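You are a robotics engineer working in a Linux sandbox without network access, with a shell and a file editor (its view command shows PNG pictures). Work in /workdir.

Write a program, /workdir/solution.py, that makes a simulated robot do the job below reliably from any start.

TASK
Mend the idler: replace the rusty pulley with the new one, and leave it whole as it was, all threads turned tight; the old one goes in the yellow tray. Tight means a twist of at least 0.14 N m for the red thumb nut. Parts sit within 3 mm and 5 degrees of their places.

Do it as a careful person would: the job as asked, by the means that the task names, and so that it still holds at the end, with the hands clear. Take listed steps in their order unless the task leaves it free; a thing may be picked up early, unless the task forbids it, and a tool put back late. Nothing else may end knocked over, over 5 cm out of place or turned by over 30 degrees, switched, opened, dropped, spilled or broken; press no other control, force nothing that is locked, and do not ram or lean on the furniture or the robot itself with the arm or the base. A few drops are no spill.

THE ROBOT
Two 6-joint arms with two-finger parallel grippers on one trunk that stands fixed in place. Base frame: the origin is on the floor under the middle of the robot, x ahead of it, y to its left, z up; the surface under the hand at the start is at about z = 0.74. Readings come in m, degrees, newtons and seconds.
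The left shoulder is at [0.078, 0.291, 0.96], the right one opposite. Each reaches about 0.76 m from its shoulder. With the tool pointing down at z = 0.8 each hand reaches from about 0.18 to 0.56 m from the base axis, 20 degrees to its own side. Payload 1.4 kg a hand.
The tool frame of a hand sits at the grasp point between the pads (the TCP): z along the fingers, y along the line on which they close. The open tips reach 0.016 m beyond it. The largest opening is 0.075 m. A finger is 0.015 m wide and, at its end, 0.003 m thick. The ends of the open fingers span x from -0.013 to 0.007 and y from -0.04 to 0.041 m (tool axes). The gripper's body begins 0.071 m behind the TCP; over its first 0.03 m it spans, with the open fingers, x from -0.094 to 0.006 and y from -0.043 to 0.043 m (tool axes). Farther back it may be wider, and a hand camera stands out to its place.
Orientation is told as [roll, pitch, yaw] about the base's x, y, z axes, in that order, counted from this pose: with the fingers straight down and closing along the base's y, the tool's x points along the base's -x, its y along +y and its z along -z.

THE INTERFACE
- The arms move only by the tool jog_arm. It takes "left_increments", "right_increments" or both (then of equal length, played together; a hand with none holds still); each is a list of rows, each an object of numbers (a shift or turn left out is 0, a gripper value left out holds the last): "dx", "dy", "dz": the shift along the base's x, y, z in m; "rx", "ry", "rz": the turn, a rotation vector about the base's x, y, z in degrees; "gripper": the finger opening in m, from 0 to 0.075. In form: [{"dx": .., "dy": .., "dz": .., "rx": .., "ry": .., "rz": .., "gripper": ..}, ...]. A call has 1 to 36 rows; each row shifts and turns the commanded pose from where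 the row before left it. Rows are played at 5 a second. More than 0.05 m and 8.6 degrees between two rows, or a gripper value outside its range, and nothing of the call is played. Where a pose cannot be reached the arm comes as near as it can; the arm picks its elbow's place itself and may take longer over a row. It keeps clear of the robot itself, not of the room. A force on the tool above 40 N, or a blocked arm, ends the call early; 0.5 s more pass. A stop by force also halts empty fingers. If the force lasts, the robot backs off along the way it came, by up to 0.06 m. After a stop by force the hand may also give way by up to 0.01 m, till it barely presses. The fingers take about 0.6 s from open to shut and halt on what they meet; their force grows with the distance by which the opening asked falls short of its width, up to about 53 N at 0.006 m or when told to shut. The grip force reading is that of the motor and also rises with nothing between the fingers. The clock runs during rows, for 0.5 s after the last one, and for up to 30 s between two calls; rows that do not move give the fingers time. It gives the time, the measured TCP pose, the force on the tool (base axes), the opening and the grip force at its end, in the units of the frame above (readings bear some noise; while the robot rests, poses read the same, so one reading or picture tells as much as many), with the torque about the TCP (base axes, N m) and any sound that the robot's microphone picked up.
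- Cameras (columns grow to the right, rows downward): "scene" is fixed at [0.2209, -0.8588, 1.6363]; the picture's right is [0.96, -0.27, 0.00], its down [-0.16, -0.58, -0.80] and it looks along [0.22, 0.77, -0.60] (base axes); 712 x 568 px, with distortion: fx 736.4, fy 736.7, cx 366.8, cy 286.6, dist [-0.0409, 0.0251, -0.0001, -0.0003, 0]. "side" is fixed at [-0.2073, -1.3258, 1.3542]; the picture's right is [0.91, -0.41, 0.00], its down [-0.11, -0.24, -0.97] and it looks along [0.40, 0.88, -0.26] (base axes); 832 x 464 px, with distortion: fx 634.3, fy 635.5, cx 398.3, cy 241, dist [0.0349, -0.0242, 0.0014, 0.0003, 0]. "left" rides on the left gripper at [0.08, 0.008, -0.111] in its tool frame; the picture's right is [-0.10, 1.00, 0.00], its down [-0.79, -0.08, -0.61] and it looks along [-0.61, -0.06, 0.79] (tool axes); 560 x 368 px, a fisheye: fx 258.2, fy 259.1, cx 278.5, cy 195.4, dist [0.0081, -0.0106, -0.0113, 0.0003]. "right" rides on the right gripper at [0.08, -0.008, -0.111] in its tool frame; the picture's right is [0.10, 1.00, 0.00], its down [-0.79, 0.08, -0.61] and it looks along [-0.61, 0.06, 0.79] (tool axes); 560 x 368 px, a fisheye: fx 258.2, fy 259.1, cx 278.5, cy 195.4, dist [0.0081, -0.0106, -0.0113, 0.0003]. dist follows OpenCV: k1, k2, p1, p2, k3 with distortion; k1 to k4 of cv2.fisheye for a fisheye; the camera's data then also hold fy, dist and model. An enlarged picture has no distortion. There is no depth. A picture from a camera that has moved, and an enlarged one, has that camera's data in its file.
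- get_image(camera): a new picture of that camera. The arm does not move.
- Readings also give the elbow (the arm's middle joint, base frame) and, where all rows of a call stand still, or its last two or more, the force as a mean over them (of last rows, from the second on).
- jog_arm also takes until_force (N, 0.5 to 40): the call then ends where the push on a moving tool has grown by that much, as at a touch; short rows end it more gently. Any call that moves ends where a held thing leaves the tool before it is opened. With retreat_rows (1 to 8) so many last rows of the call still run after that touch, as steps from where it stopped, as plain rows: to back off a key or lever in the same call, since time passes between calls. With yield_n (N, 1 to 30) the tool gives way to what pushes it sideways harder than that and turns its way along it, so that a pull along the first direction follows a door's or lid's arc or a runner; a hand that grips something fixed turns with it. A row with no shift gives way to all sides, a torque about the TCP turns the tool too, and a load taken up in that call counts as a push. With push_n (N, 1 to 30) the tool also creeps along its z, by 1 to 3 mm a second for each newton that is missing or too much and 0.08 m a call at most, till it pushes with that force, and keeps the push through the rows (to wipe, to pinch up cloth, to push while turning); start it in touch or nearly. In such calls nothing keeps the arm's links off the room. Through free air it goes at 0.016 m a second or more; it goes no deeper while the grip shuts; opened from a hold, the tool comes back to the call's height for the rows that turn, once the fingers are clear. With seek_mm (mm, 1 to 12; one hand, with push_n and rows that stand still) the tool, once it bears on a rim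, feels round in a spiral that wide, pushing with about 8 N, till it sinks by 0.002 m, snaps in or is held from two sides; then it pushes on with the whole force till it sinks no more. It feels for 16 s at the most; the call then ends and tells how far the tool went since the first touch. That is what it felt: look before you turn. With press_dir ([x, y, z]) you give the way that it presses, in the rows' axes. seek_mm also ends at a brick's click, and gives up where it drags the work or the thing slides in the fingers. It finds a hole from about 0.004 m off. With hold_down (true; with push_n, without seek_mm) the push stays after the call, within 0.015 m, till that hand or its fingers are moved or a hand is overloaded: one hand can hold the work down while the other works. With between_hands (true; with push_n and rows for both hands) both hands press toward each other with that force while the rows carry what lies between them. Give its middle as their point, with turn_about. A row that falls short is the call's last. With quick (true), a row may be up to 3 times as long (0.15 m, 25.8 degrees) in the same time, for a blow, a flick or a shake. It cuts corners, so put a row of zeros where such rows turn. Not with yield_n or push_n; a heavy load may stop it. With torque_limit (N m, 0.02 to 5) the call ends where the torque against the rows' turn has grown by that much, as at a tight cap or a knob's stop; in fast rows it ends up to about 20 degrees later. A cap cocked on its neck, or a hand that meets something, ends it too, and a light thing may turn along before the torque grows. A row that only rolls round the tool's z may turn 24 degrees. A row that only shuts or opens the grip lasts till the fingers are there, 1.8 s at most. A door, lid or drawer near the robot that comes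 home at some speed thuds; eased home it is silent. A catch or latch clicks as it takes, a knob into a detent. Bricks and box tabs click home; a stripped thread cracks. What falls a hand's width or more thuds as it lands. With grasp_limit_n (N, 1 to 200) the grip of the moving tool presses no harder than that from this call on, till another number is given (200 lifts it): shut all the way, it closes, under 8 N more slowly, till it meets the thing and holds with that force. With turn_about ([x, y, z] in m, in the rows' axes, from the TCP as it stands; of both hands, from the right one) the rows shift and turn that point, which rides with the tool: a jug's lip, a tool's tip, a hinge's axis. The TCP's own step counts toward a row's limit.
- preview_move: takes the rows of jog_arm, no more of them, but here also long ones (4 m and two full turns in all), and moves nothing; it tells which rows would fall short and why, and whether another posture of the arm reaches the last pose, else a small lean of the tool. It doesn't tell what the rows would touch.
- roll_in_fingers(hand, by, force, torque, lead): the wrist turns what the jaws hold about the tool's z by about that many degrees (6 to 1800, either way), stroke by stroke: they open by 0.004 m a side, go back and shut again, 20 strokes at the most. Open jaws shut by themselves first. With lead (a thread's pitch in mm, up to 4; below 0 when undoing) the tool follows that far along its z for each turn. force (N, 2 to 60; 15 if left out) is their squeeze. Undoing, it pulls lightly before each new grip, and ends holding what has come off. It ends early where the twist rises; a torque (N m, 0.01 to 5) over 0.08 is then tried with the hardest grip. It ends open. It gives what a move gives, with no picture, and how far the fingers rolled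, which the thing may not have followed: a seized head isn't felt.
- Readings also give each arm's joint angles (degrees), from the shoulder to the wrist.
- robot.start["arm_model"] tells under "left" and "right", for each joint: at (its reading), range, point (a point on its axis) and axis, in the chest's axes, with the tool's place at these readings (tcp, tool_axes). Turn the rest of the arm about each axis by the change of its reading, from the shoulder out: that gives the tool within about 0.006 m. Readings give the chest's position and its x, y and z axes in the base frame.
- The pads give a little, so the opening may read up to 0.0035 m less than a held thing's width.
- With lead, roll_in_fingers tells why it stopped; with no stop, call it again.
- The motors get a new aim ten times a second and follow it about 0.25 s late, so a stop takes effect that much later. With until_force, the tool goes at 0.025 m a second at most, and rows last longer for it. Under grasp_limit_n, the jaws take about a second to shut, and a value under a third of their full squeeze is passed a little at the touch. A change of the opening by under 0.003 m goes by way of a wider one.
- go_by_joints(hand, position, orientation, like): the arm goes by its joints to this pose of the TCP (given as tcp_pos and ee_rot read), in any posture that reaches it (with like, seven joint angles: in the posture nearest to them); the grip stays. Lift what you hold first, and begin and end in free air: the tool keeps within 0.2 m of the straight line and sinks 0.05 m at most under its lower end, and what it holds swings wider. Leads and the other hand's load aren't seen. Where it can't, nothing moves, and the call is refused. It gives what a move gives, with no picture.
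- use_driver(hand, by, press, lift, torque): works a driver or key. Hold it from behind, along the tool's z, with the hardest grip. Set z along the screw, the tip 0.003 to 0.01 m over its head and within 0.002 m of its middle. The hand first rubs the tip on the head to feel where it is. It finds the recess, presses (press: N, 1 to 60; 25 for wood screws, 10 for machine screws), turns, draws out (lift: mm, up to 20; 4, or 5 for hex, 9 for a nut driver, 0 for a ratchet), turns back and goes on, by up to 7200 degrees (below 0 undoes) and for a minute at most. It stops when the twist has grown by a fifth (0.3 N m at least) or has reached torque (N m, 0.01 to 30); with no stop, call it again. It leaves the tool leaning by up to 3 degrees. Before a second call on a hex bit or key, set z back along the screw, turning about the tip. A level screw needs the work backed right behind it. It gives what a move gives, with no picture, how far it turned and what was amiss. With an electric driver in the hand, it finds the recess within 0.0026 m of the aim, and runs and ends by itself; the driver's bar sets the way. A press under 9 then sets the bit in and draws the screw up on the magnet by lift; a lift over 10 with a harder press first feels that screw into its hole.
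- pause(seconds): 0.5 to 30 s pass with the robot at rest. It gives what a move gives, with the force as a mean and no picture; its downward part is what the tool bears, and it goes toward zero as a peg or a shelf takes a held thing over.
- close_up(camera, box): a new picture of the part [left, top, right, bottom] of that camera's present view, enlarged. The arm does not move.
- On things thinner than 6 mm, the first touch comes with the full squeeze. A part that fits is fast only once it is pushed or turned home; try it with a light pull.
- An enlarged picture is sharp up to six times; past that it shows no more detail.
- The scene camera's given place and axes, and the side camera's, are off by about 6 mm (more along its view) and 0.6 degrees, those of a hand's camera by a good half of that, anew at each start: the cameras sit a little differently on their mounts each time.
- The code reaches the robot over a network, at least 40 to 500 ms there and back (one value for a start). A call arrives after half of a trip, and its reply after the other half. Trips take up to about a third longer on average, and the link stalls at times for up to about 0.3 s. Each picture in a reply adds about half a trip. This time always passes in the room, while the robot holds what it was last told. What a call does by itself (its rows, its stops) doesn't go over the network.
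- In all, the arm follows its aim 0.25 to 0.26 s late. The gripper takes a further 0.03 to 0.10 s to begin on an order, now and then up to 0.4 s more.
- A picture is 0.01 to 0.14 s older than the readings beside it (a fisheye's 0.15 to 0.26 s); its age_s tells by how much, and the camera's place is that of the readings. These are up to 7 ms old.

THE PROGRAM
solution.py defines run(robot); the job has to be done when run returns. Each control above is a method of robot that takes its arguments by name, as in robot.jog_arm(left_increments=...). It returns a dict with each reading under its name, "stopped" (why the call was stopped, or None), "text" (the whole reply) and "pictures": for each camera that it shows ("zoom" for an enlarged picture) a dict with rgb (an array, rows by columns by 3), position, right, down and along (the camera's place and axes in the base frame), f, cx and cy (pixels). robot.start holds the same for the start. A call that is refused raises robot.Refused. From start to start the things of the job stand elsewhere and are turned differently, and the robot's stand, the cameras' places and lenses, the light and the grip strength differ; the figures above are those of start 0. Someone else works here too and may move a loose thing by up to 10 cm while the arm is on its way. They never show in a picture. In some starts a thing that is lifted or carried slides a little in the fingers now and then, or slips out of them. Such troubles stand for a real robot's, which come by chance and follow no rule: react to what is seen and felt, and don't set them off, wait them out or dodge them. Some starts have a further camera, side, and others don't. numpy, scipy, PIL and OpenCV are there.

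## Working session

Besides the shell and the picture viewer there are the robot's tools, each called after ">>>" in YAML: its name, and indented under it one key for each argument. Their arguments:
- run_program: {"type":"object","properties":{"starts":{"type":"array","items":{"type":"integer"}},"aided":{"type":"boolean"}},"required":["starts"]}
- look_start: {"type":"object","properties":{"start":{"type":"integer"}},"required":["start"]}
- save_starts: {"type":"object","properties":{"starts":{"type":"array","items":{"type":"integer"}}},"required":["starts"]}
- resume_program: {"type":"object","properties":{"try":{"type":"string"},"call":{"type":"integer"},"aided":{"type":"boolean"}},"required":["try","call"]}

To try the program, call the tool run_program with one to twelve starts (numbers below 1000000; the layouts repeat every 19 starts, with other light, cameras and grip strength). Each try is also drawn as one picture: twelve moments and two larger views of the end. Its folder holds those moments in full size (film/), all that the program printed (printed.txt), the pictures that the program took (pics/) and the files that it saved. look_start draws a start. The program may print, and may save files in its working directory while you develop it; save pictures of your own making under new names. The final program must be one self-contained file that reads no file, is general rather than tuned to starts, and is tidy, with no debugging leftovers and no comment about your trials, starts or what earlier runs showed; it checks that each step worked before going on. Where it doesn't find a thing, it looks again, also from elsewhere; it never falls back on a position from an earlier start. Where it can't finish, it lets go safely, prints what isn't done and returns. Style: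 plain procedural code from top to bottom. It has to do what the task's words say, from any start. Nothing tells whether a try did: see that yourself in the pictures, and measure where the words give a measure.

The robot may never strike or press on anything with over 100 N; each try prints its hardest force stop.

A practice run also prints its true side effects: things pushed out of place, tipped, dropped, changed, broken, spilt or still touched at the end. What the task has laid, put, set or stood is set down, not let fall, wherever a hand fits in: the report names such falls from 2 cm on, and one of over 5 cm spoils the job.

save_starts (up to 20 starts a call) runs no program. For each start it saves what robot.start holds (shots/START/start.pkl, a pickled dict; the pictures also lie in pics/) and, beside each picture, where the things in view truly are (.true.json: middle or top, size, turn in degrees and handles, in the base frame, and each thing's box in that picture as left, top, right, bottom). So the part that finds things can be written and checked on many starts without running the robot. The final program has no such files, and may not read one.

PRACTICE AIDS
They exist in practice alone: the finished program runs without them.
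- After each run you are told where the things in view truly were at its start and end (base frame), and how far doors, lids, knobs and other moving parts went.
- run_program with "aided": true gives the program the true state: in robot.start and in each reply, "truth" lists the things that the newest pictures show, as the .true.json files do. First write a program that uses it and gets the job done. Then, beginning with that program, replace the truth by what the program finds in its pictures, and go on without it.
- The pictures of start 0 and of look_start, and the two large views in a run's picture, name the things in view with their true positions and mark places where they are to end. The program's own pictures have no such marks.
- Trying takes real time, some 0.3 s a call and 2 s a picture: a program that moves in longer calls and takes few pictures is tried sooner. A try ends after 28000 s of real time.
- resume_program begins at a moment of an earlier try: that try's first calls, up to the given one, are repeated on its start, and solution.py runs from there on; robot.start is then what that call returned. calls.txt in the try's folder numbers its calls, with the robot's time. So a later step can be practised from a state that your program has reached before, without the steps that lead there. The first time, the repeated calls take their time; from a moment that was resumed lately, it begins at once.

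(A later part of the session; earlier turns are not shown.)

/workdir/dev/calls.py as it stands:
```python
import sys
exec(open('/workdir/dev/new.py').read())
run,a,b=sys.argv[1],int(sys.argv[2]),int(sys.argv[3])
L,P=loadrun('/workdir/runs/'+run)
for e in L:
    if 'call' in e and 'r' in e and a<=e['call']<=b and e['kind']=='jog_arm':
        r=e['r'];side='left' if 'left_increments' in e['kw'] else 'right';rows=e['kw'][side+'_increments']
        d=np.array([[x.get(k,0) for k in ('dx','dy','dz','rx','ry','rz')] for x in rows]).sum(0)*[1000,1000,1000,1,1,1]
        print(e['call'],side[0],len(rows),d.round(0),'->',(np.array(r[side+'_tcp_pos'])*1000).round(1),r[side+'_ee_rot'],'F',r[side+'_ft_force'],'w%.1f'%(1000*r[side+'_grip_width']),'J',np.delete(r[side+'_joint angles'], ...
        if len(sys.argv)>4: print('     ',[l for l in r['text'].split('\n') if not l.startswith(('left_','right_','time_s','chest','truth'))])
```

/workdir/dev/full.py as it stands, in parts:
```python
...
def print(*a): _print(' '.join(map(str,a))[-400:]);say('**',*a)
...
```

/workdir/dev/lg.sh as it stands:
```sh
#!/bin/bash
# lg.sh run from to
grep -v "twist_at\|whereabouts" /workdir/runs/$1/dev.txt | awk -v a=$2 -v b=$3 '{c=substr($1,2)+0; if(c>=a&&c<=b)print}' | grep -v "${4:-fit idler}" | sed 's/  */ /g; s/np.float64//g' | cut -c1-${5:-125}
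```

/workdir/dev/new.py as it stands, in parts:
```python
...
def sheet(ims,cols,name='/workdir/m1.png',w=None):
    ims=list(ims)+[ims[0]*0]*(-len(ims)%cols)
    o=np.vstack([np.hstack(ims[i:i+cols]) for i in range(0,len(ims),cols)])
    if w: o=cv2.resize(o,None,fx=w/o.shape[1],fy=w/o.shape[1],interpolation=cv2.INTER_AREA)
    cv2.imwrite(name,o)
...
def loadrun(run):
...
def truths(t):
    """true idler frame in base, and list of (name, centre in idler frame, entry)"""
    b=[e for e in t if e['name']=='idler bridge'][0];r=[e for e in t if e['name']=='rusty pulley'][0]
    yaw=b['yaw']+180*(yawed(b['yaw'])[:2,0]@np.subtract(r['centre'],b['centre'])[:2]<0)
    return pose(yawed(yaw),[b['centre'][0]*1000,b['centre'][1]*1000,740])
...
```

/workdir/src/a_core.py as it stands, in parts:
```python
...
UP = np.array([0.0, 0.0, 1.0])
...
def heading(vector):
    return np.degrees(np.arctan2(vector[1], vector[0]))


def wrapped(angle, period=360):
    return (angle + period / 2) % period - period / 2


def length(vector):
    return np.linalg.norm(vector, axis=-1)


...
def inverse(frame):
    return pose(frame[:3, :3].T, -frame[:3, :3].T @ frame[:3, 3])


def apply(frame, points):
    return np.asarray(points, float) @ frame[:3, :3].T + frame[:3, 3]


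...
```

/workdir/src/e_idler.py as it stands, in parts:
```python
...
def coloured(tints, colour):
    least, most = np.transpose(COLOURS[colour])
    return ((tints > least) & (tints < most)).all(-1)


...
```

View /workdir/m1.png

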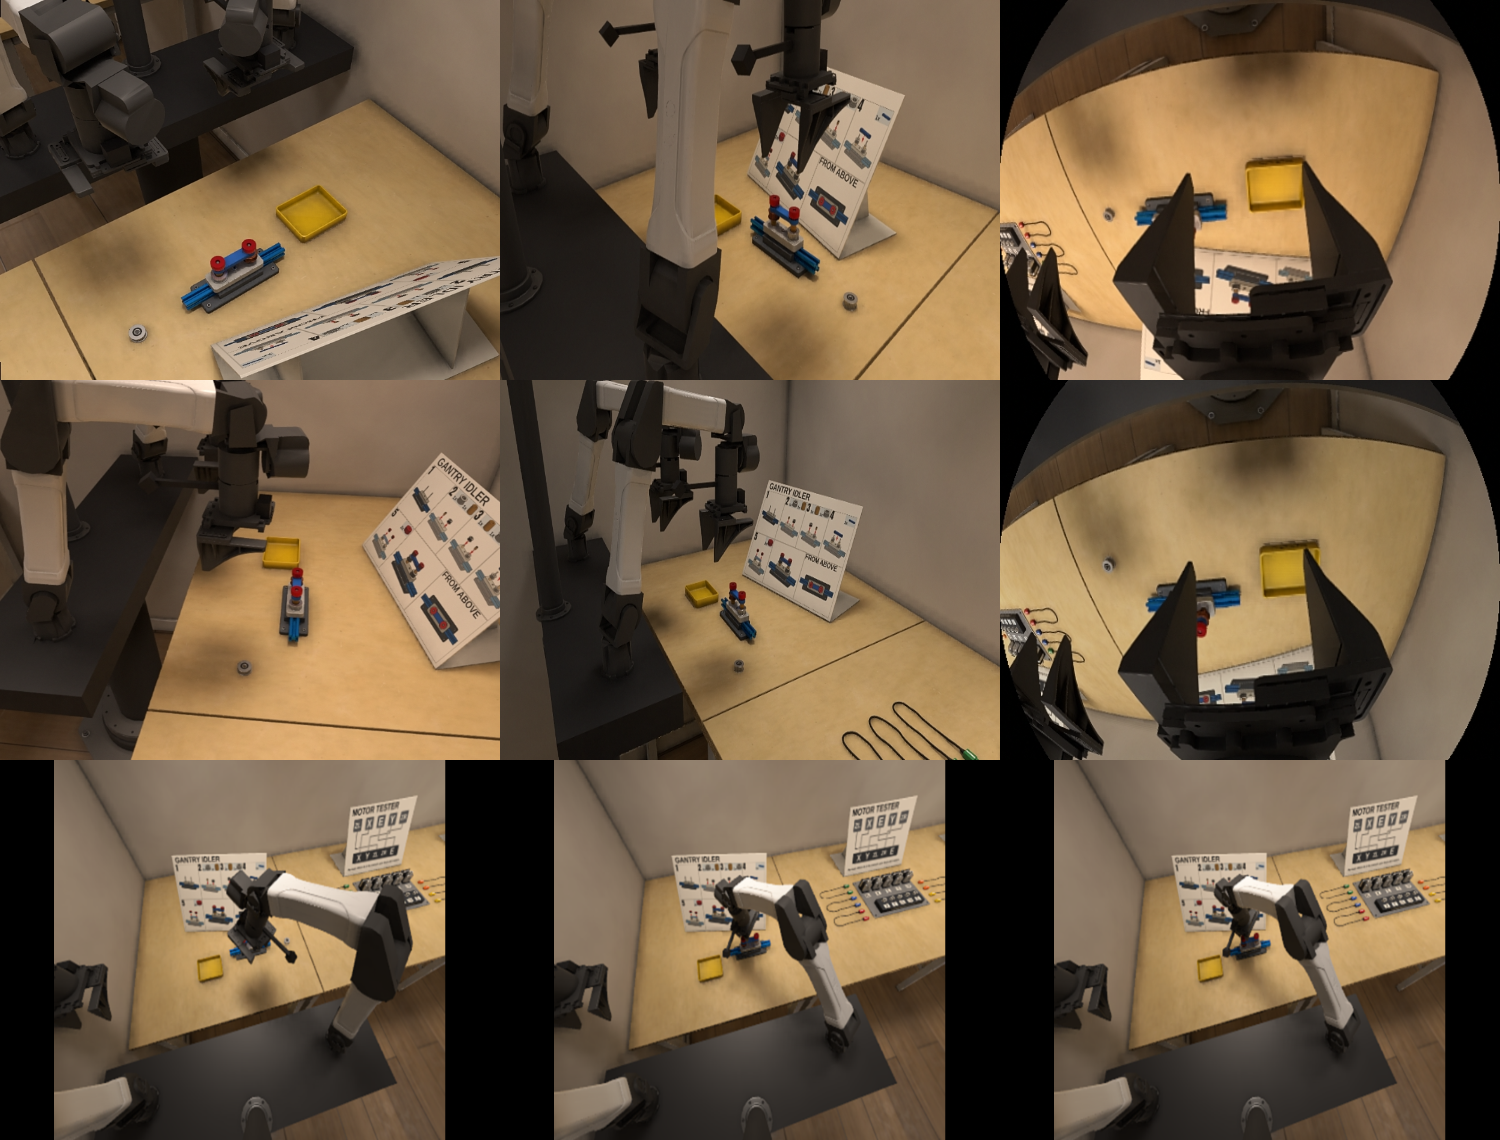

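```bash
cd /workdir; for s in 40 46 49 51 53 55; do echo == $s; grep '\*\*' runs/016_start$s/dev.txt | cut -c1-130; done; dev/lg.sh 016_start51 88 116 "fit idler" 150; python3 dev/calls.py 016_start51 94 104
```

```text
== 40
c484 t1033 ** see that the rusty pulley is in the tray: something is in the way of the fingers
c489 t1040 ** The idler is mended.
c490 t1045 ** cpu 40 s, pics 112
== 46
c517 t960 ** The idler is mended.
c518 t964 ** cpu 39 s, pics 118
== 49
c513 t888 ** The idler is mended.
c514 t892 ** cpu 30 s, pics 94
== 51
c101 t274 **   [call 101 t274] SOUND thud
c104 t278 ** take the second nut off: it is not where it should be
c362 t649 ** screw the second nut tight: it is not where it should be
c397 t696 ** screw the second nut tight: it does not come into line with the stud
c544 t927 ** The idler is mended.
c545 t930 ** cpu 48 s, pics 137
== 53
c535 t857 ** The idler is mended.
c536 t861 ** cpu 40 s, pics 106
== 55
c242 t439 ** put the bridge on: it does not come into line with the stud
c284 t493 ** screw the first nut tight: it is not where it should be
c553 t924 ** The idler is mended.
c554 t928 ** cpu 43 s, pics 134
c101 t274 ** [call 101 t274] SOUND thud
c104 t278 fit thumb nut p26 q0.15 off [ 1.8 -0.4 -6. ] [ 0. -0.8 0. ]
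c104 t278 see_part thumb nut = None
c104 t278 ** take the second nut off: it is not where it should be
c104 t278 > locate thumb nut
c107 t280 fit thumb nut p28 q0.20 off [ 2.7 0.5 -0.7] [0.1 0.4 0. ]
c107 t280 see_part thumb nut = None
c109 t282 likely_places thumb nut = <[ 9. -72. 0.] y0 l0.0>
c110 t282 fit thumb nut p30 q0.91 off [-0.2 0.3 -1.9] [-0.1 -0.3 0. ]
c110 t282 see_part thumb nut = <[ 8.8 -71.7 -1.9] y0 l0.3>
c110 t282 ===== take the bridge off
c110 t282 plan bridge table = left <[ 4.7 0. 18.3] y-0 l158.0> table
c110 t282 > pick_up left bridge
c113 t287 fit bridge p32 q0.85 off [ 0.2 -0. -0.3] [-0.1 -0.8 -0.1]
c113 t287 see_part bridge = <[ 0.2 -0. 73.7] y-0 l0.8>
94 l 19 [ 0. -1.  2. -0. -0. -0.] -> [475.5 -40.8 856.7] [3.8, -22.9, -110.6] F [7.6, -3.8, -1.1] w36.4 J [ 37.  62.  37.  70.  69. -71.] 
95 l 19 [ 1.  1. -1. -0. -0.  0.] -> [476.5 -39.3 855.3] [4.5, -22.7, -110.5] F [-2.0, 0.8, -1.9] w36.6 J [ 37.  61.  40.  67.  70. -70.] 
96 l 19 [-0. -1.  1.  0.  0. -0.] -> [476.7 -40.6 856.2] [3.8, -23.0, -110.3] F [-2.3, 1.2, -1.9] w36.5 J [ 37.  63.  37.  70.  69. -70.] 
97 l 19 [-0.  1.  1.  0. -0.  0.] -> [476.9 -41.2 859.5] [4.8, -22.7, -110.6] F [-9.2, 5.4, 0.2] w36.4 J [ 37.  61.  39.  68.  70. -70.] 
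98 l 19 [-1.  1. -2.  0.  1. -0.] -> [476.4 -39.4 855.5] [3.6, -23.0, -110.3] F [-8.9, 6.3, -1.0] w36.5 J [ 37.  63.  37.  69.  69. -70.] 
99 l 19 [-0. -1.  2.  0. -0.  0.] -> [476.4 -39.5 857.8] [4.0, -22.8, -110.3] F [-7.3, 5.1, -1.3] w35.7 J [ 37.  62.  38.  69.  70. -70.] 
100 l 19 [-0. -0.  0. -0. -0. -0.] -> [476.  -40.4 858.9] [4.1, -22.8, -110.5] F [-7.1, 4.9, -1.7] w36.0 J [ 37.  62.  38.  69.  70. -70.] 
101 l 19 [ 0.  0. -1. -0.  0.  0.] -> [476.2 -39.3 857.4] [3.9, -22.8, -110.2] F [9.6, -7.2, -0.2] w36.4 J [ 37.  62.  38.  69.  70. -70.] 
102 l 14 [-3. -2. 31. -4.  3. 70.] -> [474.  -43.2 890.3] [0.3, -26.1, -38.9] F [0.6, 0.1, 0.7] w41.5 J [40. 49. 56. 48. 91.  1.] 
```

```bash
cd /workdir; cat > dev/tr.py <<'EOF'
import sys
exec(open('/workdir/dev/new.py').read())
run,a,b,name=sys.argv[1],int(sys.argv[2]),int(sys.argv[3]),sys.argv[4]
L,P=loadrun('/workdir/runs/'+run);last=None;I=None
for e in L:
    if 'r' in e and 'truth' in e['r']:
        if I is None:
            try: I=inverse(truths(e['r']['truth']))
            except IndexError: continue
        if a<=e['call']<=b:
            t=[(apply(I,np.multiply(x['centre'],1000)).round().tolist(),x.get('yaw'),x.get('tilt')) for x in e['r']['truth'] if name in x['name'] and 'centre' in x]
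            if t!=last: print(e['call'],t)
            last=t
EOF
python3 dev/tr.py 016_start51 75 103 nut; dev/lg.sh 016_start51 70 90 "fit idler" 150
```

```text
75 [([73.0, 87.0, 7.0], 17.0, 0), ([-30.0, 0.0, 90.0], -90.0, 0)]
83 [([73.0, 87.0, 7.0], 17.0, 0), ([-30.0, 0.0, 91.0], 49.0, 0)]
84 [([73.0, 87.0, 7.0], 17.0, 0), ([-30.0, 0.0, 91.0], -174.0, 0)]
85 [([73.0, 87.0, 7.0], 17.0, 0), ([-30.0, 0.0, 92.0], -34.0, 0)]
86 [([73.0, 87.0, 7.0], 17.0, 0), ([-30.0, 0.0, 92.0], 105.0, 0)]
87 [([73.0, 87.0, 7.0], 17.0, 0), ([-30.0, 0.0, 92.0], -116.0, 0)]
88 [([73.0, 87.0, 7.0], 17.0, 0), ([-30.0, 0.0, 93.0], 22.0, 0)]
89 [([73.0, 87.0, 7.0], 17.0, 0), ([-30.0, 0.0, 93.0], 161.0, 0)]
90 [([73.0, 87.0, 7.0], 17.0, 0), ([-30.0, 0.0, 94.0], -61.0, 0)]
91 [([73.0, 87.0, 7.0], 17.0, 0), ([-30.0, 0.0, 94.0], 79.0, 0)]
92 [([73.0, 87.0, 7.0], 17.0, 0), ([-30.0, 0.0, 94.0], -142.0, 0)]
93 [([73.0, 87.0, 7.0], 17.0, 0), ([-30.0, 0.0, 95.0], -3.0, 0)]
94 [([73.0, 87.0, 7.0], 17.0, 0), ([-30.0, 0.0, 95.0], 135.0, 0)]
95 [([73.0, 87.0, 7.0], 17.0, 0), ([-30.0, 0.0, 96.0], -87.0, 0)]
96 [([73.0, 87.0, 7.0], 17.0, 0), ([-30.0, 0.0, 96.0], 53.0, 0)]
97 [([73.0, 87.0, 7.0], 17.0, 0), ([-30.0, 0.0, 96.0], -167.0, 0)]
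98 [([73.0, 87.0, 7.0], 17.0, 0), ([-30.0, 0.0, 96.0], -28.0, 0)]
99 [([73.0, 87.0, 7.0], 17.0, 0), ([-30.0, 0.0, 97.0], 110.0, 0)]
100 [([73.0, 87.0, 7.0], 17.0, 0), ([-30.0, 0.0, 96.0], 179.0, 0)]
101 [([73.0, 87.0, 7.0], 17.0, 0), ([8.0, -67.0, 7.0], -152.0, 0)]
c73 t167 slide (-17, 2.5) {} came -11.6 z -0.6 F [0.8 0.2 4.6] w 22.5
c76 t170 fit thumb nut p22 q0.82 off [ 0.4 -1.3 -0.4] [-0. 0.2 0. ]
c76 t170 see_part thumb nut = <[74.6 87.7 -0.4] y-12 l0.2>
c76 t170 ===== take the second nut off
c79 t174 fit thumb nut p24 q0.88 off [-0.2 -0.2 -0.3] [ 0.1 -0.1 0. ]
c79 t174 see_part thumb nut = <[-30.2 -0.2 82.7] y-0 l0.1>
c79 t174 nut_height thumb nut = -0.30
c79 t174 > spin thumb nut 7.20
```

```bash
cd /workdir; dev/lg.sh 016_start51 358 420 "zzz" 130;  python3 dev/tr.py 016_start51 355 372 nut
```

```text
c359 t645 fit idler p83 q0.93 off [-2.4 -0.7 -3.1] [ 0. -0. 0.]
c360 t645 fit thumb nut p84 q0.84 off [-0.4 -0.3 -0.5] [0.1 0.1 0. ]
c360 t645 see_part thumb nut = <[29.6 -0.3 82.5] y0 l0.1>
c360 t645 nut_height thumb nut = -0.47
c360 t645 ===== screw the second nut tight
c360 t645 plan thumb nut idler = left <[ 6. 0. 19.4] y180 l149.0> idler
c360 t645 > pick_up left thumb nut
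c362 t649 fit thumb nut p85 q0.00 off [0. 0. 0.] [0. 0. 0.]
c362 t649 see_part thumb nut = None
c362 t649 ** screw the second nut tight: it is not where it should be
c362 t649 > locate thumb nut
c364 t652 likely_places thumb nut = <[ 6. -72. 0.] y0 l0.0>
c365 t652 fit thumb nut p87 q0.86 off [ 0.9 4.3 -2.5] [ 0.5 -0.5 -0. ]
c365 t652 see_part thumb nut = <[ 6.9 -67.7 -2.5] y-0 l0.7>
c365 t652 plan thumb nut idler = left <[ 5.1 0. 19.2] y180 l158.0> idler
c365 t652 > pick_up left thumb nut
c367 t658 fit thumb nut p88 q0.88 off [-5.8 -6.2 -0.9] [0.3 0.2 0. ]
c367 t658 see_part thumb nut = <[ 1.6 -72.6 -0.9] y-0 l0.3>
c371 t664 > put_on left
c373 t667 fit thumb nut p89 q0.87 off [ 4.5 2.9 -1.5] [-0.5 0.3 0. ]
c373 t667 > line_up left <[-31.9 -1.1 120.8] y24 l158.6>
c375 t670 fit thumb nut p90 q0.86 off [0.1 0. 0. ] [ 0.1 -0.1 -0. ]
c376 t670 fit idler p91 q0.78 off [-3.3 -0.2 -3.5] [ 0.3 0. -0.2]
c376 t670 fit idler p91 q0.62 off [-10.2 -4.1 -20.2] [2. 4.5 5.8]
c378 t674 fit thumb nut p92 q0.86 off [0.1 0.1 0.1] [ 0.1 -0. 0. ]
c379 t674 fit idler p93 q0.83 off [-3.3 -0.3 -3.6] [ 0.2 0.1 -0.1]
c381 t677 fit thumb nut p94 q0.86 off [-0. -0. -0.] [-0. 0. 0.]
c382 t677 fit idler p95 q0.80 off [-3.7 0.2 -3.7] [ 0.3 0. -0.1]
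c382 t677 fit idler p95 q0.80 off [ -8.7 -1.7 -14.3] [4.3 4.1 5.9]
c384 t681 fit thumb nut p96 q0.87 off [0. 0. 0.] [ 0. -0. -0.]
c385 t681 fit idler p97 q0.79 off [-3.6 -0. -3.4] [ 0.3 0.1 -0.1]
c385 t681 fit idler p97 q0.72 off [ 0.4 -1. 0.6] [ 3.6 -1.6 6.4]
c387 t685 fit thumb nut p98 q0.86 off [-0.2 -0.1 -0.2] [-0.1 0.1 0. ]
c388 t685 fit idler p99 q0.81 off [-3.6 -0.2 -3.8] [ 0.3 0.1 -0.2]
c390 t688 fit thumb nut p100 q0.89 off [0.2 0.1 0.1] [ 0. -0.1 -0. ]
c391 t688 fit idler p101 q0.81 off [-2.5 -0.7 -3.5] [ 0.2 0.1 -0. ]
c393 t691 fit thumb nut p102 q0.87 off [0. 0. 0.] [-0. -0. -0.]
c394 t691 fit idler p103 q0.75 off [-2.6 -0.4 -3.6] [ 0.4 0. -0.1]
c394 t691 fit idler p103 q0.67 off [ 2.9 -1.1 1.7] [ 3.6 -1.2 6.3]
c396 t696 fit thumb nut p104 q0.89 off [-0.3 -0.1 -0.2] [-0. 0.1 0. ]
c397 t696 fit idler p105 q0.82 off [-3.3 0. -3.8] [ 0.3 0.1 -0.2]
c397 t696 ** screw the second nut tight: it does not come into line with the stud
c397 t696 > set_down left table
c397 t696 table_spot left thumb nut = <[-75. 90. -0.] y0 l0.0>
c399 t698 table_spot left thumb nut = <[-75. 90. -0.] y0 l0.0>
c400 t698 fit thumb nut p107 q0.87 off [0.1 0. 0. ] [-0. -0. 0.]
c407 t709 slide (-17, 2.5) {} came -9.6 z -0.0 F [ 1.7 -2.7 2.5] w 22.7
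c410 t712 fit thumb nut p108 q0.81 off [-2.1 1.3 0.5] [ 0. 0.7 -0. ]
c410 t712 see_part thumb nut = <[-75.8 92.8 0.5] y12 l0.7>
c410 t712 plan thumb nut idler = left <[ 5.1 0. 19.2] y180 l158.0> idler
c410 t712 > pick_up left thumb nut
c412 t714 fit thumb nut p109 q0.80 off [0.7 0.2 0.3] [0.2 0.7 0. ]
c412 t714 see_part thumb nut = <[-75.5 92.9 0.3] y12 l0.7>
c416 t720 > put_on left
c418 t723 fit thumb nut p110 q0.89 off [0.4 1.2 0.1] [ 0.3 0.5 -0. ]
c418 t723 > line_up left <[-27.1 0.5 117.9] y12 l158.4>
c420 t725 fit thumb nut p111 q0.92 off [0.2 0.1 0.1] [-0. -0.1 0. ]
355 [([30.0, 0.0, 91.0], -20.0, 0), ([8.0, -67.0, 7.0], -152.0, 0)]
356 [([30.0, 0.0, 90.0], -20.0, 0), ([8.0, -67.0, 7.0], -152.0, 0)]
370 [([30.0, 0.0, 90.0], -20.0, 0), ([8.0, -68.0, 7.0], -152.0, 1)]
371 [([30.0, 0.0, 90.0], -20.0, 0), ([9.0, -67.0, 30.0], -152.0, 0)]
372 [([30.0, 0.0, 90.0], -20.0, 0), ([-25.0, -2.0, 132.0], -163.0, 1)]
```

```bash
cd /workdir; dev/lg.sh 016_start55 208 292 "zzz" 110;  python3 dev/tr.py 016_start55 278 290 nut
```

```text
c209 t404 fit idler p50 q0.95 off [ 1.5 -2. -3.1] [-0.2 -0.1 -0.1]
c210 t404 fit new pulley p51 q0.99 off [-0.2 -0.2 -0.2] [-0. 0. -0.]
c210 t404 see_part new pulley = <[29.8 -0.2 59.8] y-0 l0.0>
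c210 t404 ===== put the bridge on
c210 t404 plan bridge idler = right <[ 4.7 0. 18.3] y180 l158.0> idler
c210 t404 > pick_up right bridge
c212 t408 fit bridge p52 q0.80 off [ 2.3 1.6 -3. ] [ 0.6 -0.7 0.1]
c212 t408 see_part bridge = <[ 1.9 130.9 -3. ] y-60 l0.9>
c216 t414 > put_on right
c218 t417 fit bridge p53 q0.70 off [ 1.9 0.1 -1.9] [ 0.2 -0.4 -0.1]
c218 t417 > line_up right <[ -3.8 -0.1 119.7] y180 l158.4>
c220 t419 fit bridge p54 q0.71 off [-0.9 -0.1 0.9] [ 0.7 0.8 -0.1]
c221 t419 fit idler p55 q0.85 off [ 1.6 -1. -4.1] [-0.3 -0.2 -0.1]
c223 t423 fit bridge p56 q0.72 off [ 0.1 0.1 -0.1] [-0. 0. 0.1]
c224 t423 fit idler p57 q0.87 off [ 1.4 -0.9 -4.3] [-0.3 -0.2 -0. ]
c226 t425 fit bridge p58 q0.68 off [ 0.1 -0. -0.1] [ 0.5 -0.1 -0.2]
c227 t425 fit idler p59 q0.90 off [ 1.8 -0.8 -4.1] [-0.3 -0.1 -0. ]
c229 t428 fit bridge p60 q0.69 off [ 0.2 0. -0.2] [ 0.2 -0.1 -0. ]
c230 t428 fit idler p61 q0.89 off [ 1.8 -0.8 -4.1] [-0.4 -0.2 -0. ]
c232 t431 fit bridge p62 q0.71 off [ 0. 0. -0.] [ 0.1 0. -0.1]
c233 t431 fit idler p63 q0.87 off [ 1.5 -1. -4.3] [-0.3 -0.1 -0.1]
c235 t434 fit bridge p64 q0.69 off [-0.2 0. 0.2] [-0.2 0.1 0.1]
c236 t434 fit idler p65 q0.85 off [ 1.5 -0.9 -4.2] [-0.3 -0.2 -0.1]
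c238 t436 fit bridge p66 q0.68 off [0.8 0.1 0.5] [-0.7 -2.4 0.2]
c239 t436 fit idler p67 q0.87 off [ 1.7 -0.8 -4. ] [-0.4 -0.2 -0.1]
c241 t439 fit bridge p68 q0.74 off [-0.9 -0.1 -0.4] [ 0.1 2.4 -0.1]
c242 t439 fit idler p69 q0.86 off [ 1.4 -0.9 -4. ] [-0.3 -0.2 -0.1]
c242 t439 ** put the bridge on: it does not come into line with the stud
c242 t439 > set_down right table
c242 t439 table_spot right bridge = <[ 0. 132. 0.] y0 l0.0>
c244 t443 table_spot right bridge = <[ 0. 132. 0.] y0 l0.0>
c245 t443 fit bridge p71 q0.78 off [ 0.1 -0.1 -0.1] [-0.8 -0.1 -0.1]
c253 t454 slide (-17, 2.5) {} came -10.5 z -1.8 F [-0.6 -1.4 7.8] w 16.7
c256 t457 fit bridge p72 q0.79 off [ 1.5 -0.2 -2.6] [-0. -0.6 0.2]
c256 t457 see_part bridge = <[ 1.3 130.3 -2.6] y-60 l0.6>
c256 t457 plan bridge idler = right <[ 4.7 0. 18.3] y180 l158.0> idler
c256 t457 > pick_up right bridge
c258 t459 fit bridge p73 q0.82 off [ 2.2 0.2 -2.5] [ 0.3 -0.6 -0.1]
c258 t459 see_part bridge = <[ 1.2 130.5 -2.5] y-60 l0.7>
c262 t465 > put_on right
c264 t468 fit bridge p74 q0.72 off [ 2.2 -0.1 -1.9] [ 0.4 -0.5 -0.2]
c264 t468 > line_up right <[ -3.6 -0. 121.1] y-180 l158.4>
c266 t470 fit bridge p75 q0.72 off [-0.4 -0. 0.4] [0.1 0.5 0. ]
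c267 t470 fit idler p76 q0.79 off [ 1.8 -1.2 -4.1] [-0.3 -0.2 -0.1]
c267 t470 fit idler p76 q0.79 off [ 7. 1.2 -14.8] [3.8 3.8 5.9]
c269 t474 fit bridge p77 q0.73 off [-0.5 0. 0.4] [ 0.4 0.3 -0. ]
c270 t474 fit idler p78 q0.88 off [ 2.3 -0.6 -4.1] [-0.3 -0.2 0. ]
c272 t478 slide (-8, 4) {} came -7.3 z 89.0 F [ 0.1 -0.6 0.3] w 16.6
c278 t486 slide ((-20.72971560023757), 4) {'give': 3.5} came -17.3 z 71.8 F [3. 0.7 7.6] w 16.6
c281 t489 fit idler p79 q0.93 off [ 1.7 -1.1 -3.7] [-0.3 -0.1 -0. ]
c282 t489 fit bridge p80 q0.83 off [ 0.3 -0.3 -1.5] [-0.1 -0.2 -0.4]
c282 t489 see_part bridge = <[ 0.3 -0.3 72.5] y-0 l0.2>
c282 t489 ===== screw the first nut tight
c282 t489 plan thumb nut idler = right <[ 5.1 0. 19.2] y180 l158.0> idler
c282 t489 > pick_up right thumb nut
c284 t493 fit thumb nut p81 q0.06 off [ -4. -10. 9.8] [ 0.2 -0.1 -0. ]
c284 t493 see_part thumb nut = None
c284 t493 ** screw the first nut tight: it is not where it should be
c284 t493 > locate thumb nut
c286 t496 likely_places thumb nut = <[111. 57. 0.] y0 l0.0>
c287 t496 fit thumb nut p83 q0.96 off [ 1.9 0.3 -1.9] [ 0.1 0.1 -0. ]
c287 t496 see_part thumb nut = <[112.9 57.3 -1.9] y0 l0.2>
c287 t496 plan thumb nut idler = right <[ 5.1 0. 19.2] y180 l158.0> idler
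c287 t496 > pick_up right thumb nut
c289 t500 fit thumb nut p84 q0.80 off [ 3.4 0.2 -0.4] [ 0.1 -0.9 -0. ]
c289 t500 see_part thumb nut = <[115.1 58.5 -0.4] y-0 l0.9>
278 [([72.0, 90.0, 7.0], -87.0, 0), ([-78.0, 87.0, 7.0], -101.0, 0)]
283 [([111.0, 58.0, 7.0], -87.0, 0), ([-78.0, 87.0, 7.0], -101.0, 0)]
```

```bash
cd /workdir; cat > dev/lu.py <<'EOF'
import sys
exec(open('/workdir/dev/new.py').read())
for run in sorted(glob.glob('/workdir/runs/'+sys.argv[1])):
    L,P=loadrun(run);held=None;out=[];call=0;J=0;best={}
    for e in L:
        if 'r' in e:
            call=e['call']
            if e['kind']=='jog_arm':
                side='left' if 'left_increments' in e['kw'] else 'right';J=e['r'][side+'_joint angles'][3]
        if e['kind']=='match':
            if e['held']:
                if held is None or held['id']!=e['id'] or e['q']>held['q']: held=e
            elif e['name']=='idler' and held is not None and e['id']==held['id']+1 and (call not in best or e['q']>best[call][0]):
                s=inverse(e['T'])@held['T'];best[call]=(e['q'],held['name'],s,J)
    last=-9
    print(run[-11:])
    for c,(q,name,s,J) in best.items():
        x=0 if name=='bridge' else 30*np.sign(s[0,3])
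        if c-last>3: print('\n  c%d %s J%.0f:'%(c,name[-6:],J),end='')
        ask=np.degrees(np.cross(s[:3,2],UP))
        print(' [%.1f %.1f %.1f|%.0f%s]'%(s[0,3]-x,s[1,3],s[2,3]-97,length(ask),' %.1f'%wrapped(heading(s[:,0]),180) if name=='bridge' else ''),end='');last=c
    print()
EOF
python3 dev/lu.py '01[56]_*'
```

```text
/015_start0

  c187 pulley J84: [0.8 -1.7 3.7|1] [0.9 1.6 -0.1|1] [-0.7 -1.4 -1.2|1] [0.5 1.9 1.3|1] [-1.1 -1.8 -0.0|1] [0.9 1.5 -1.0|1] [-0.9 -1.8 0.6|1] [1.3 2.2 -0.1|1]
  c232 pulley J84: [2.4 -0.1 4.0|0] [-0.5 -1.1 -0.8|0] [0.3 0.9 0.1|0] [-0.1 -0.8 0.9|0] [0.3 0.6 0.2|0] [-0.5 -0.3 -0.5|0]
  c274 bridge J68: [0.4 2.7 2.6|1 0.3] [0.3 -0.1 0.1|0 -0.1]
  c299 mb nut J77: [0.2 -0.3 3.9|0] [1.0 -0.7 0.8|0] [-0.1 -0.4 -0.5|0]
  c416 mb nut J64: [3.1 0.8 1.2|0] [0.6 -0.1 0.0|0] [-0.6 -0.4 1.5|0] [0.3 0.2 -0.8|0]
016_start40

  c187 pulley J74: [2.1 2.4 2.4|1] [1.2 0.3 0.1|0] [-0.7 -0.0 -0.4|0] [-0.3 -0.1 0.7|0]
  c222 bridge J73: [-0.8 0.9 3.7|1 0.5] [0.3 0.2 -0.3|0 0.2]
  c248 mb nut J69: [0.3 0.5 2.3|0] [0.4 0.0 0.0|0]
  c362 mb nut J80: [1.8 1.5 3.2|0] [1.0 0.2 0.2|0] [-0.6 -0.1 -0.3|0] [-0.1 0.3 -0.3|0]
016_start46

  c187 pulley J77: [2.3 -0.2 3.6|0] [-1.1 0.9 -0.1|0] [0.9 -0.2 -0.1|0] [-0.9 -0.5 0.7|0] [0.6 0.2 -1.8|0] [0.5 0.2 0.9|0]
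  c228 bridge J56: [0.5 2.1 3.0|1 -0.0] [0.6 -0.5 -0.3|0 0.1] [-0.2 -0.0 0.7|0 0.0]
  c256 mb nut J65: [0.5 -0.1 4.9|0] [0.6 1.0 -1.3|0] [-1.1 -0.2 0.3|1] [1.0 -0.1 0.8|0] [-0.1 -0.4 -0.6|0]
  c391 mb nut J56: [0.6 1.0 4.0|0] [0.4 -0.6 -0.4|0] [0.5 -0.0 0.9|0] [0.6 1.4 -0.9|0] [-0.1 -0.8 -0.6|0] [-0.1 1.5 -1.9|0] [-0.3 -0.8 3.1|0] [0.4 0.1 0.1|0]
016_start49

  c189 pulley J72: [1.5 2.0 2.8|0] [-0.7 0.9 -1.6|0] [-0.1 0.1 1.2|0]
  c221 bridge J66: [0.1 0.5 4.0|0 0.3] [-0.5 0.5 -0.7|0 0.0] [0.5 0.2 -0.6|0 -0.1] [0.3 -0.2 0.7|0 0.2]
  c252 mb nut J65: [-0.6 0.6 1.7|0] [-0.0 -0.1 -0.1|0]
  c375 mb nut J83: [1.4 0.7 3.9|0] [-0.0 -0.1 0.9|0]
016_start51

  c175 pulley J103: [-0.6 -2.4 4.8|0] [0.1 -0.6 -0.8|0] [0.2 0.5 -0.2|0] [0.0 0.5 -0.0|0]
  c211 bridge J60: [2.2 0.2 3.7|0 0.4] [0.3 0.3 0.7|0 0.1] [0.4 0.6 0.3|0 0.1] [-0.4 -0.0 0.4|0 -0.1]
  c242 mb nut J70: [0.5 0.4 4.0|0] [0.2 -0.7 -0.6|0] [0.5 0.3 0.6|0] [-0.1 0.2 -0.4|0]
  c376 mb nut J53: [5.1 1.3 3.3|1] [-0.7 -0.2 -0.2|0] [0.1 -0.5 0.1|0] [-0.3 0.5 -0.3|0] [-0.1 0.7 0.1|0] [0.0 0.2 1.3|0] [0.6 0.6 0.6|0] [-1.0 -1.2 0.3|0]
  c421 mb nut J55: [2.9 0.7 3.1|1] [1.1 0.5 -0.9|0] [-1.1 -0.3 1.3|0] [0.9 1.1 -1.5|0] [0.5 -0.3 1.1|0] [-1.1 -0.5 0.3|0] [0.1 -0.3 -0.6|0]
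016_start52

  c184 pulley J122: [0.1 -0.6 2.6|0] [0.3 0.3 0.0|0] [0.5 -0.5 -0.8|0] [0.2 0.4 0.8|0]
  c219 bridge J114: [-0.5 -0.7 2.1|0 0.4] [1.7 -0.3 0.4|0 -0.0] [0.8 0.5 3.8|3 -1.1] [-0.4 0.3 0.9|1 -0.1]
016_start53

  c187 pulley J83: [1.4 1.2 3.2|0] [1.3 -0.9 -0.7|0] [0.1 0.3 0.0|0]
  c220 bridge J61: [5.6 -0.3 2.8|0 0.2] [-5.3 0.4 -2.2|0 0.1] [0.6 -0.8 2.9|0 -0.0] [-1.5 -0.0 -0.8|0 -0.1] [1.0 0.3 1.2|1 -0.0] [-0.6 -0.1 -1.3|0 0.2] [-0.1 0.1 -0.5|0 -0.1]
  c262 mb nut J60: [1.8 1.6 2.2|0] [-0.4 0.0 0.4|0] [0.8 -0.8 -1.1|0] [-0.2 0.4 0.5|0]
  c391 mb nut J79: [4.3 0.5 2.2|0] [0.2 0.1 -0.0|0]
016_start54

016_start55

  c185 pulley J81: [0.3 -0.3 3.9|0] [0.3 -0.7 0.6|0] [-0.3 0.6 0.4|0] [-0.1 0.3 -1.2|0]
  c221 bridge J74: [1.0 1.1 4.5|1 -0.2] [0.7 -1.1 0.2|0 0.2] [-0.6 0.0 -0.0|0 -0.3] [0.2 0.6 -0.5|0 0.0] [1.2 -0.7 0.4|0 0.1] [-0.4 1.2 0.1|0 -0.1] [0.1 -0.9 1.0|2 0.4] [-0.9 0.7 -1.2|2 -0.1]
  c267 bridge J72: [1.6 0.0 5.5|1 0.1] [0.1 -0.4 -0.1|1 -0.2]
  c298 mb nut J72: [1.3 0.8 1.2|1] [0.5 0.5 0.3|0] [-0.7 0.1 0.9|0] [0.5 1.0 -0.6|0] [0.6 -0.5 0.3|0] [0.6 -0.2 1.0|0] [-0.8 -0.3 -0.7|0] [0.5 0.2 0.8|0]
  c439 mb nut J86: [2.2 0.4 4.2|0] [0.8 0.1 -0.7|0] [-0.6 -0.5 1.1|0] [-0.0 0.4 0.3|0]
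```

```bash
cd /workdir; for s in 40 53; do echo == $s; python3 dev/tr.py 016_start$s 0 600 tray; grep "yellow tray\|set_down.*tray" runs/016_start$s/dev.txt | cut -c1-120; python3 dev/tr.py 016_start$s 150 600 rusty | tail -8; done;  for s in 46 49 51 52 54 55; do echo == $s; python3 dev/tr.py 016_start$s 0 600 tray;grep "likely_places yellow tray" runs/016_start$s/dev.txt | cut -c1-120; done
```

```text
== 40
1 [([200.0, 40.0, 12.0], -90.0, 0)]
172 [([201.0, 39.0, 12.0], -90.0, 0)]
474 [([214.0, 34.0, 12.0], -89.0, 0)]
476 [([204.0, 17.0, 12.0], -89.0, 0)]
478 [([197.0, 5.0, 12.0], -91.0, 0)]
480 [([191.0, -6.0, 12.0], -94.0, 0)]
481 [([191.0, -7.0, 12.0], -94.0, 0)]
482 [([162.0, -43.0, 33.0], -96.0, 24)]
483 [([173.0, -35.0, 35.0], -97.0, 25)]
484 [([201.0, 4.0, 36.0], -97.0, 28)]
485 [([226.0, 38.0, 12.0], -97.0, 0)]
c16 t29 > locate yellow tray
c18 t34   likely_places yellow tray = <[183.  36.   0.] y90 l0.0>
c162 t399 > set_down right tray
c164 t402   likely_places yellow tray = <[192.  30.   0.] y90 l0.0>
c453 t965 > locate yellow tray
c455 t970   likely_places yellow tray = <[291. -15.   0.] y90 l0.0>
c484 t1033 > locate yellow tray
c486 t1036   likely_places yellow tray = <[231.  39.   0.] y162 l0.0>
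474 [([196.0, 42.0, 11.0], -83.0, 0)]
476 [([186.0, 25.0, 11.0], -83.0, 0)]
478 [([180.0, 14.0, 11.0], -85.0, 0)]
480 [([174.0, 4.0, 11.0], -88.0, 0)]
482 [([130.0, -26.0, 17.0], -86.0, 24)]
483 [([141.0, -17.0, 17.0], -86.0, 25)]
484 [([170.0, 22.0, 17.0], -86.0, 28)]
485 [([191.0, 58.0, 11.0], -88.0, 0)]
== 53
1 [([200.0, 40.0, 12.0], -90.0, 0)]
174 [([196.0, 44.0, 12.0], -86.0, 0)]
c16 t22 > locate yellow tray
c18 t25   likely_places yellow tray = <[183.  39.   0.] y90 l0.0>
c163 t330 > set_down right tray
c165 t333   likely_places yellow tray = <[189.  51.   0.] y0 l0.0>
c530 t852 > locate yellow tray
c532 t855   likely_places yellow tray = <[201.  36.   0.] y0 l0.0>
165 [([162.0, 63.0, 95.0], -83.0, 5)]
166 [([163.0, 63.0, 97.0], -83.0, 5)]
167 [([171.0, 58.0, 20.0], -89.0, 0)]
168 [([171.0, 58.0, 18.0], -89.0, 0)]
169 [([171.0, 58.0, 16.0], -89.0, 0)]
170 [([172.0, 58.0, 13.0], -89.0, 0)]
171 [([171.0, 58.0, 11.0], -89.0, 0)]
174 [([168.0, 60.0, 11.0], -87.0, 0)]
== 46
1 [([200.0, 40.0, 12.0], -90.0, 0)]
173 [([200.0, 39.0, 12.0], -90.0, 0)]
c18 t27   likely_places yellow tray = <[201.  33.   0.] y0 l0.0>
c163 t368   likely_places yellow tray = <[201.  33.   0.] y0 l0.0>
c514 t958   likely_places yellow tray = <[201.  39.   0.] y0 l0.0>
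== 49
1 [([-9.0, 119.0, 12.0], 93.0, 0)]
c18 t24   likely_places yellow tray = <[ -6. 114.  -0.] y0 l0.0>
c166 t359   likely_places yellow tray = <[ -3. 117.  -0.] y0 l0.0>
c510 t886   likely_places yellow tray = <[ -6. 114.  -0.] y0 l0.0>
== 51
1 [([200.0, 40.0, 12.0], -90.0, 0)]
161 [([200.0, 39.0, 12.0], -90.0, 0)]
c18 t26   likely_places yellow tray = 
c20 t29   likely_places yellow tray = 
c22 t31   likely_places yellow tray = <[201.  36.   0.] y0 l0.0>
c152 t339   likely_places yellow tray = <[198.  33.   0.] y0 l0.0>
c541 t925   likely_places yellow tray = <[201.  36.   0.] y0 l0.0>
== 52
1 [([200.0, 40.0, 12.0], -45.0, 0)]
c18 t32   likely_places yellow tray = 
c20 t35   likely_places yellow tray = 
c22 t39   likely_places yellow tray = <[198.  33.   0.] y0 l0.0>
c161 t407   likely_places yellow tray = <[198.  33.   0.] y0 l0.0>
== 54
1 [([-33.0, 112.0, 12.0], -122.0, 0)]
176 [([-34.0, 111.0, 12.0], -122.0, 0)]
c18 t29   likely_places yellow tray = <[-39. 111.  -0.] y-30 l0.0>
c168 t380   likely_places yellow tray = <[-39. 108.  -0.] y-36 l0.0>
== 55
1 [([200.0, 40.0, 12.0], -90.0, 0)]
c18 t28   likely_places yellow tray = <[183.  36.   0.] y90 l0.0>
c162 t346   likely_places yellow tray = <[192.  30.   0.] y90 l0.0>
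c550 t922   likely_places yellow tray = <[207.  30.   0.] y0 l0.0>
```

```bash
cd /workdir; cat > /tmp/q.py <<'EOF'
exec(open('/workdir/dev/new.py').read())
ims=[]
for run in ('016_start40','016_start53'):
    L,P=loadrun('/workdir/runs/'+run)
    for e in [e for e in L if e['kind']=='survey' and 'tray' in e['name']][:3]:
        t=e['tints'].astype('f4');im=np.full(t.shape[:2]+(3,),60,'u1');im[np.isnan(t[...,0])]=0
        for c,col in dict(bare=(160,200,220),yellow=(0,255,255),grey=(200,200,200),rust=(0,80,160),red=(0,0,255),blue=(255,0,0)).items(): im[coloured(t,c)]=col
        ims.append(np.vstack([cv2.resize(P[e['id']]['rgb'][...,::-1],(500,330)),cv2.resize(im[:,::-1],(500,313),interpolation=cv2.INTER_NEAREST)]))
        print(e['cam'][:3,3],e['tint'])
sheet(ims,3)
EOF
python3 /tmp/q.py
```

```text
[-78.79 213.67 303.37] [ 0.19 -0.4 ]
[ 80.94 126.44 207.81] [ 0.19 -0.4 ]
[ 74.29 151.64 292.83] [ 0.19 -0.4 ]
[-79.56 217.75 308.32] [ 0.2  -0.36]
[ 68.86 134.9  194.12] [ 0.2  -0.36]
[ 65.22 162.29 290.9 ] [ 0.2  -0.36]
```

View /workdir/m1.png

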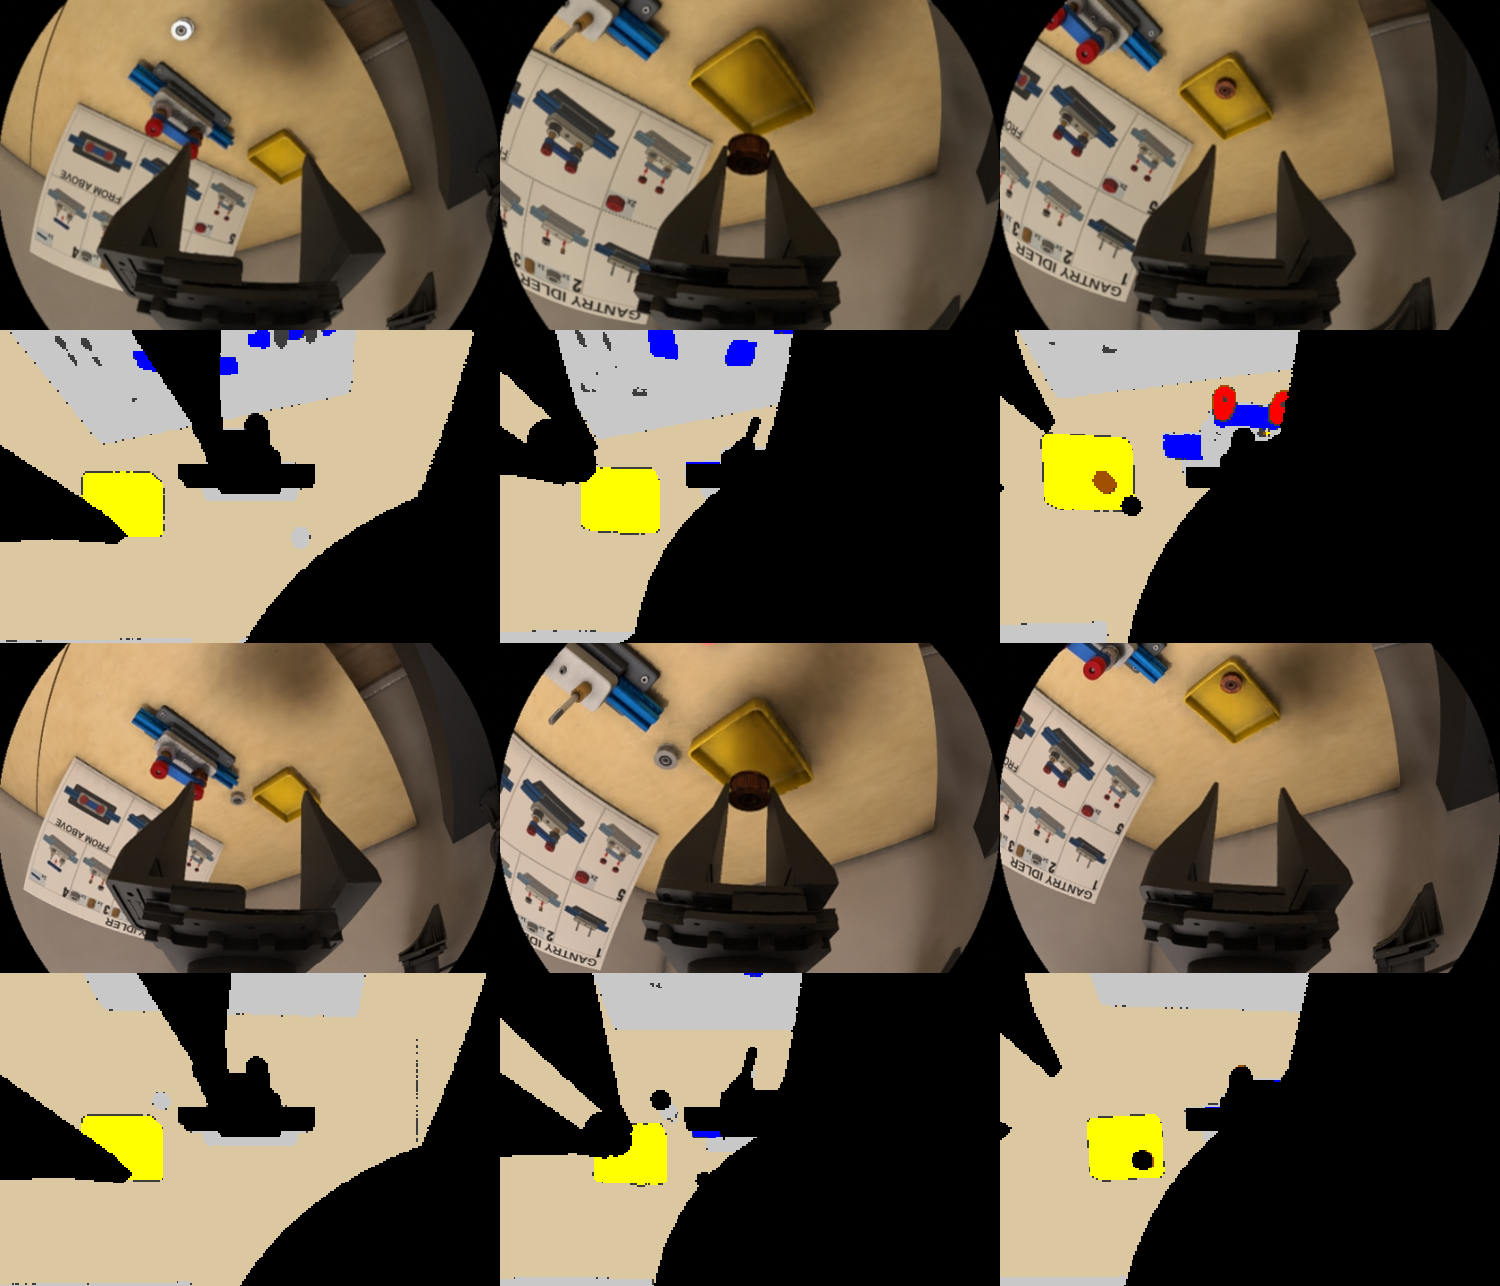

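```bash
cd /workdir; python3 dev/tr.py 016_start52 128 146 bridge; cat > /tmp/q.py <<'EOF'
exec(open('/workdir/dev/new.py').read())
L,P=loadrun('/workdir/runs/016_start52')
print([(e['call'],e['r']['time_s']) for e in L if 'r' in e and 128<=e['call']<=142 and 'time_s' in e['r']])
L,P=loadrun('/workdir/runs/016_start40')
for e in L:
    if e.get('call') in (454,) and 'r' in e: print(e['r']['text'][:900])
    if e.get('call') in (455,) and 'r' in e: print(e['r']['text'][:300],e['p'])
# slides in the fingers: change of held pose between looks
for run in sorted(glob.glob('/workdir/runs/01[56]_*')):
    L,P=loadrun(run);out=[];last=None
    for e in L:
        if 'r' in e and 'truth' in e['r']:
            for x in e['r']['truth']:
                if x.get('tilt',0)>2 and x['name'] not in ('leaflet',): out.append((x['name'][-6:],x['tilt']))
    import itertools
    print(run[-11:],[(k,len(list(g))) for k,g in itertools.groupby(out)][:14])
EOF
python3 /tmp/q.py
```

```text
128 [([-0.0, 0.0, 79.0], -45.0, 0)]
131 [([-0.0, 0.0, 79.0], -45.0, 1)]
132 [([1.0, 1.0, 81.0], -45.0, 1)]
133 [([1.0, 1.0, 86.0], -45.0, 0)]
134 [([-0.0, 0.0, 91.0], -45.0, 0)]
135 [([1.0, 1.0, 96.0], -45.0, 0)]
136 [([1.0, 1.0, 101.0], -45.0, 0)]
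137 [([1.0, 1.0, 126.0], -45.0, 0)]
138 [([1.0, 145.0, 117.0], -33.0, 0)]
141 [([-1.0, 145.0, 5.0], -27.0, 0)]
[(129, 356.0), (130, 357.6), (131, 359.2), (132, 360.6), (133, 362.2), (134, 363.8), (135, 365.3), (136, 367.0), (137, 368.8), (138, 371.2), (141, 375.5), (142, 377.2)]
time_s: 969.5
left_tcp_pos: [0.249, 0.4009, 1.001]
left_ee_rot: [-0.1, -0.2, -0.2]
left_ft_force: [-0.4, 0.5, 0.9]
left_wrist_torque: [0.04, -0.03, 0.01]
left_grip_width: 0.0749
left_gripper_force: 0.1
left_joint angles: [-23.5, -4.0, 0.0, 103.7, 80.2, 89.8, -23.7]
left_elbow: [0.0635, 0.3, 1.2228]
right_tcp_pos: [0.3789, 0.1286, 0.9635]
right_ee_rot: [3.2, -24.2, 51.3]
right_ft_force: [-3.8, -4.5, -0.5]
right_wrist_torque: [0.03, -0.04, 0.0]
right_grip_width: 0.0415
right_gripper_force: 0.2
right_joint angles: [52.4, 58.6, 0.0, 21.1, 76.1, 87.2, 1.0]
right_elbow: [0.2118, -0.1064, 1.096]
right joints allow a turn about the tool's z of: [120.0, -120.0]
chest position: [-0.0, -0.0002, 0.9597]
chest axes: [[1.0, 0.0, 0.0], [0.0, 1.0, 0.0], [0.0, 0.0, 1.0]]
taken {'position': array([0.32, 0.03, 1.03]), 'right': array([-0.84,  0.54,  0.01]), 'down': array([0.27, 0.41, 0.87]), 'along': array([ 0.46,  0.74, -0.49]), 'f': 258.2, 'cx': 278.5, 'cy': 195.4, 'fy': 259.1, 'dist': array([ 0.01, -0.01, -0.01,  0.  ]), 'model': 'fisheye', 'age_s': 0.206, 'id': 96}
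/015_start0 []
016_start40 [(('pulley', 24), 1), (('w tray', 24), 1), (('pulley', 25), 1), (('w tray', 25), 1), (('pulley', 28), 1), (('w tray', 28), 1)]
016_start46 []
016_start49 []
016_start51 []
016_start52 [(('bridge', 3), 4), (('bridge', 4), 4), (('bridge', 3), 2)]
016_start53 [(('pulley', 5), 3)]
016_start54 [(('pulley', 9), 1), (('pulley', 14), 1), (('pulley', 52), 1), (('pulley', 51), 1), (('pulley', 49), 1), (('pulley', 32), 1), (('pulley', 33), 1), (('pulley', 39), 3)]
016_start55 []
```

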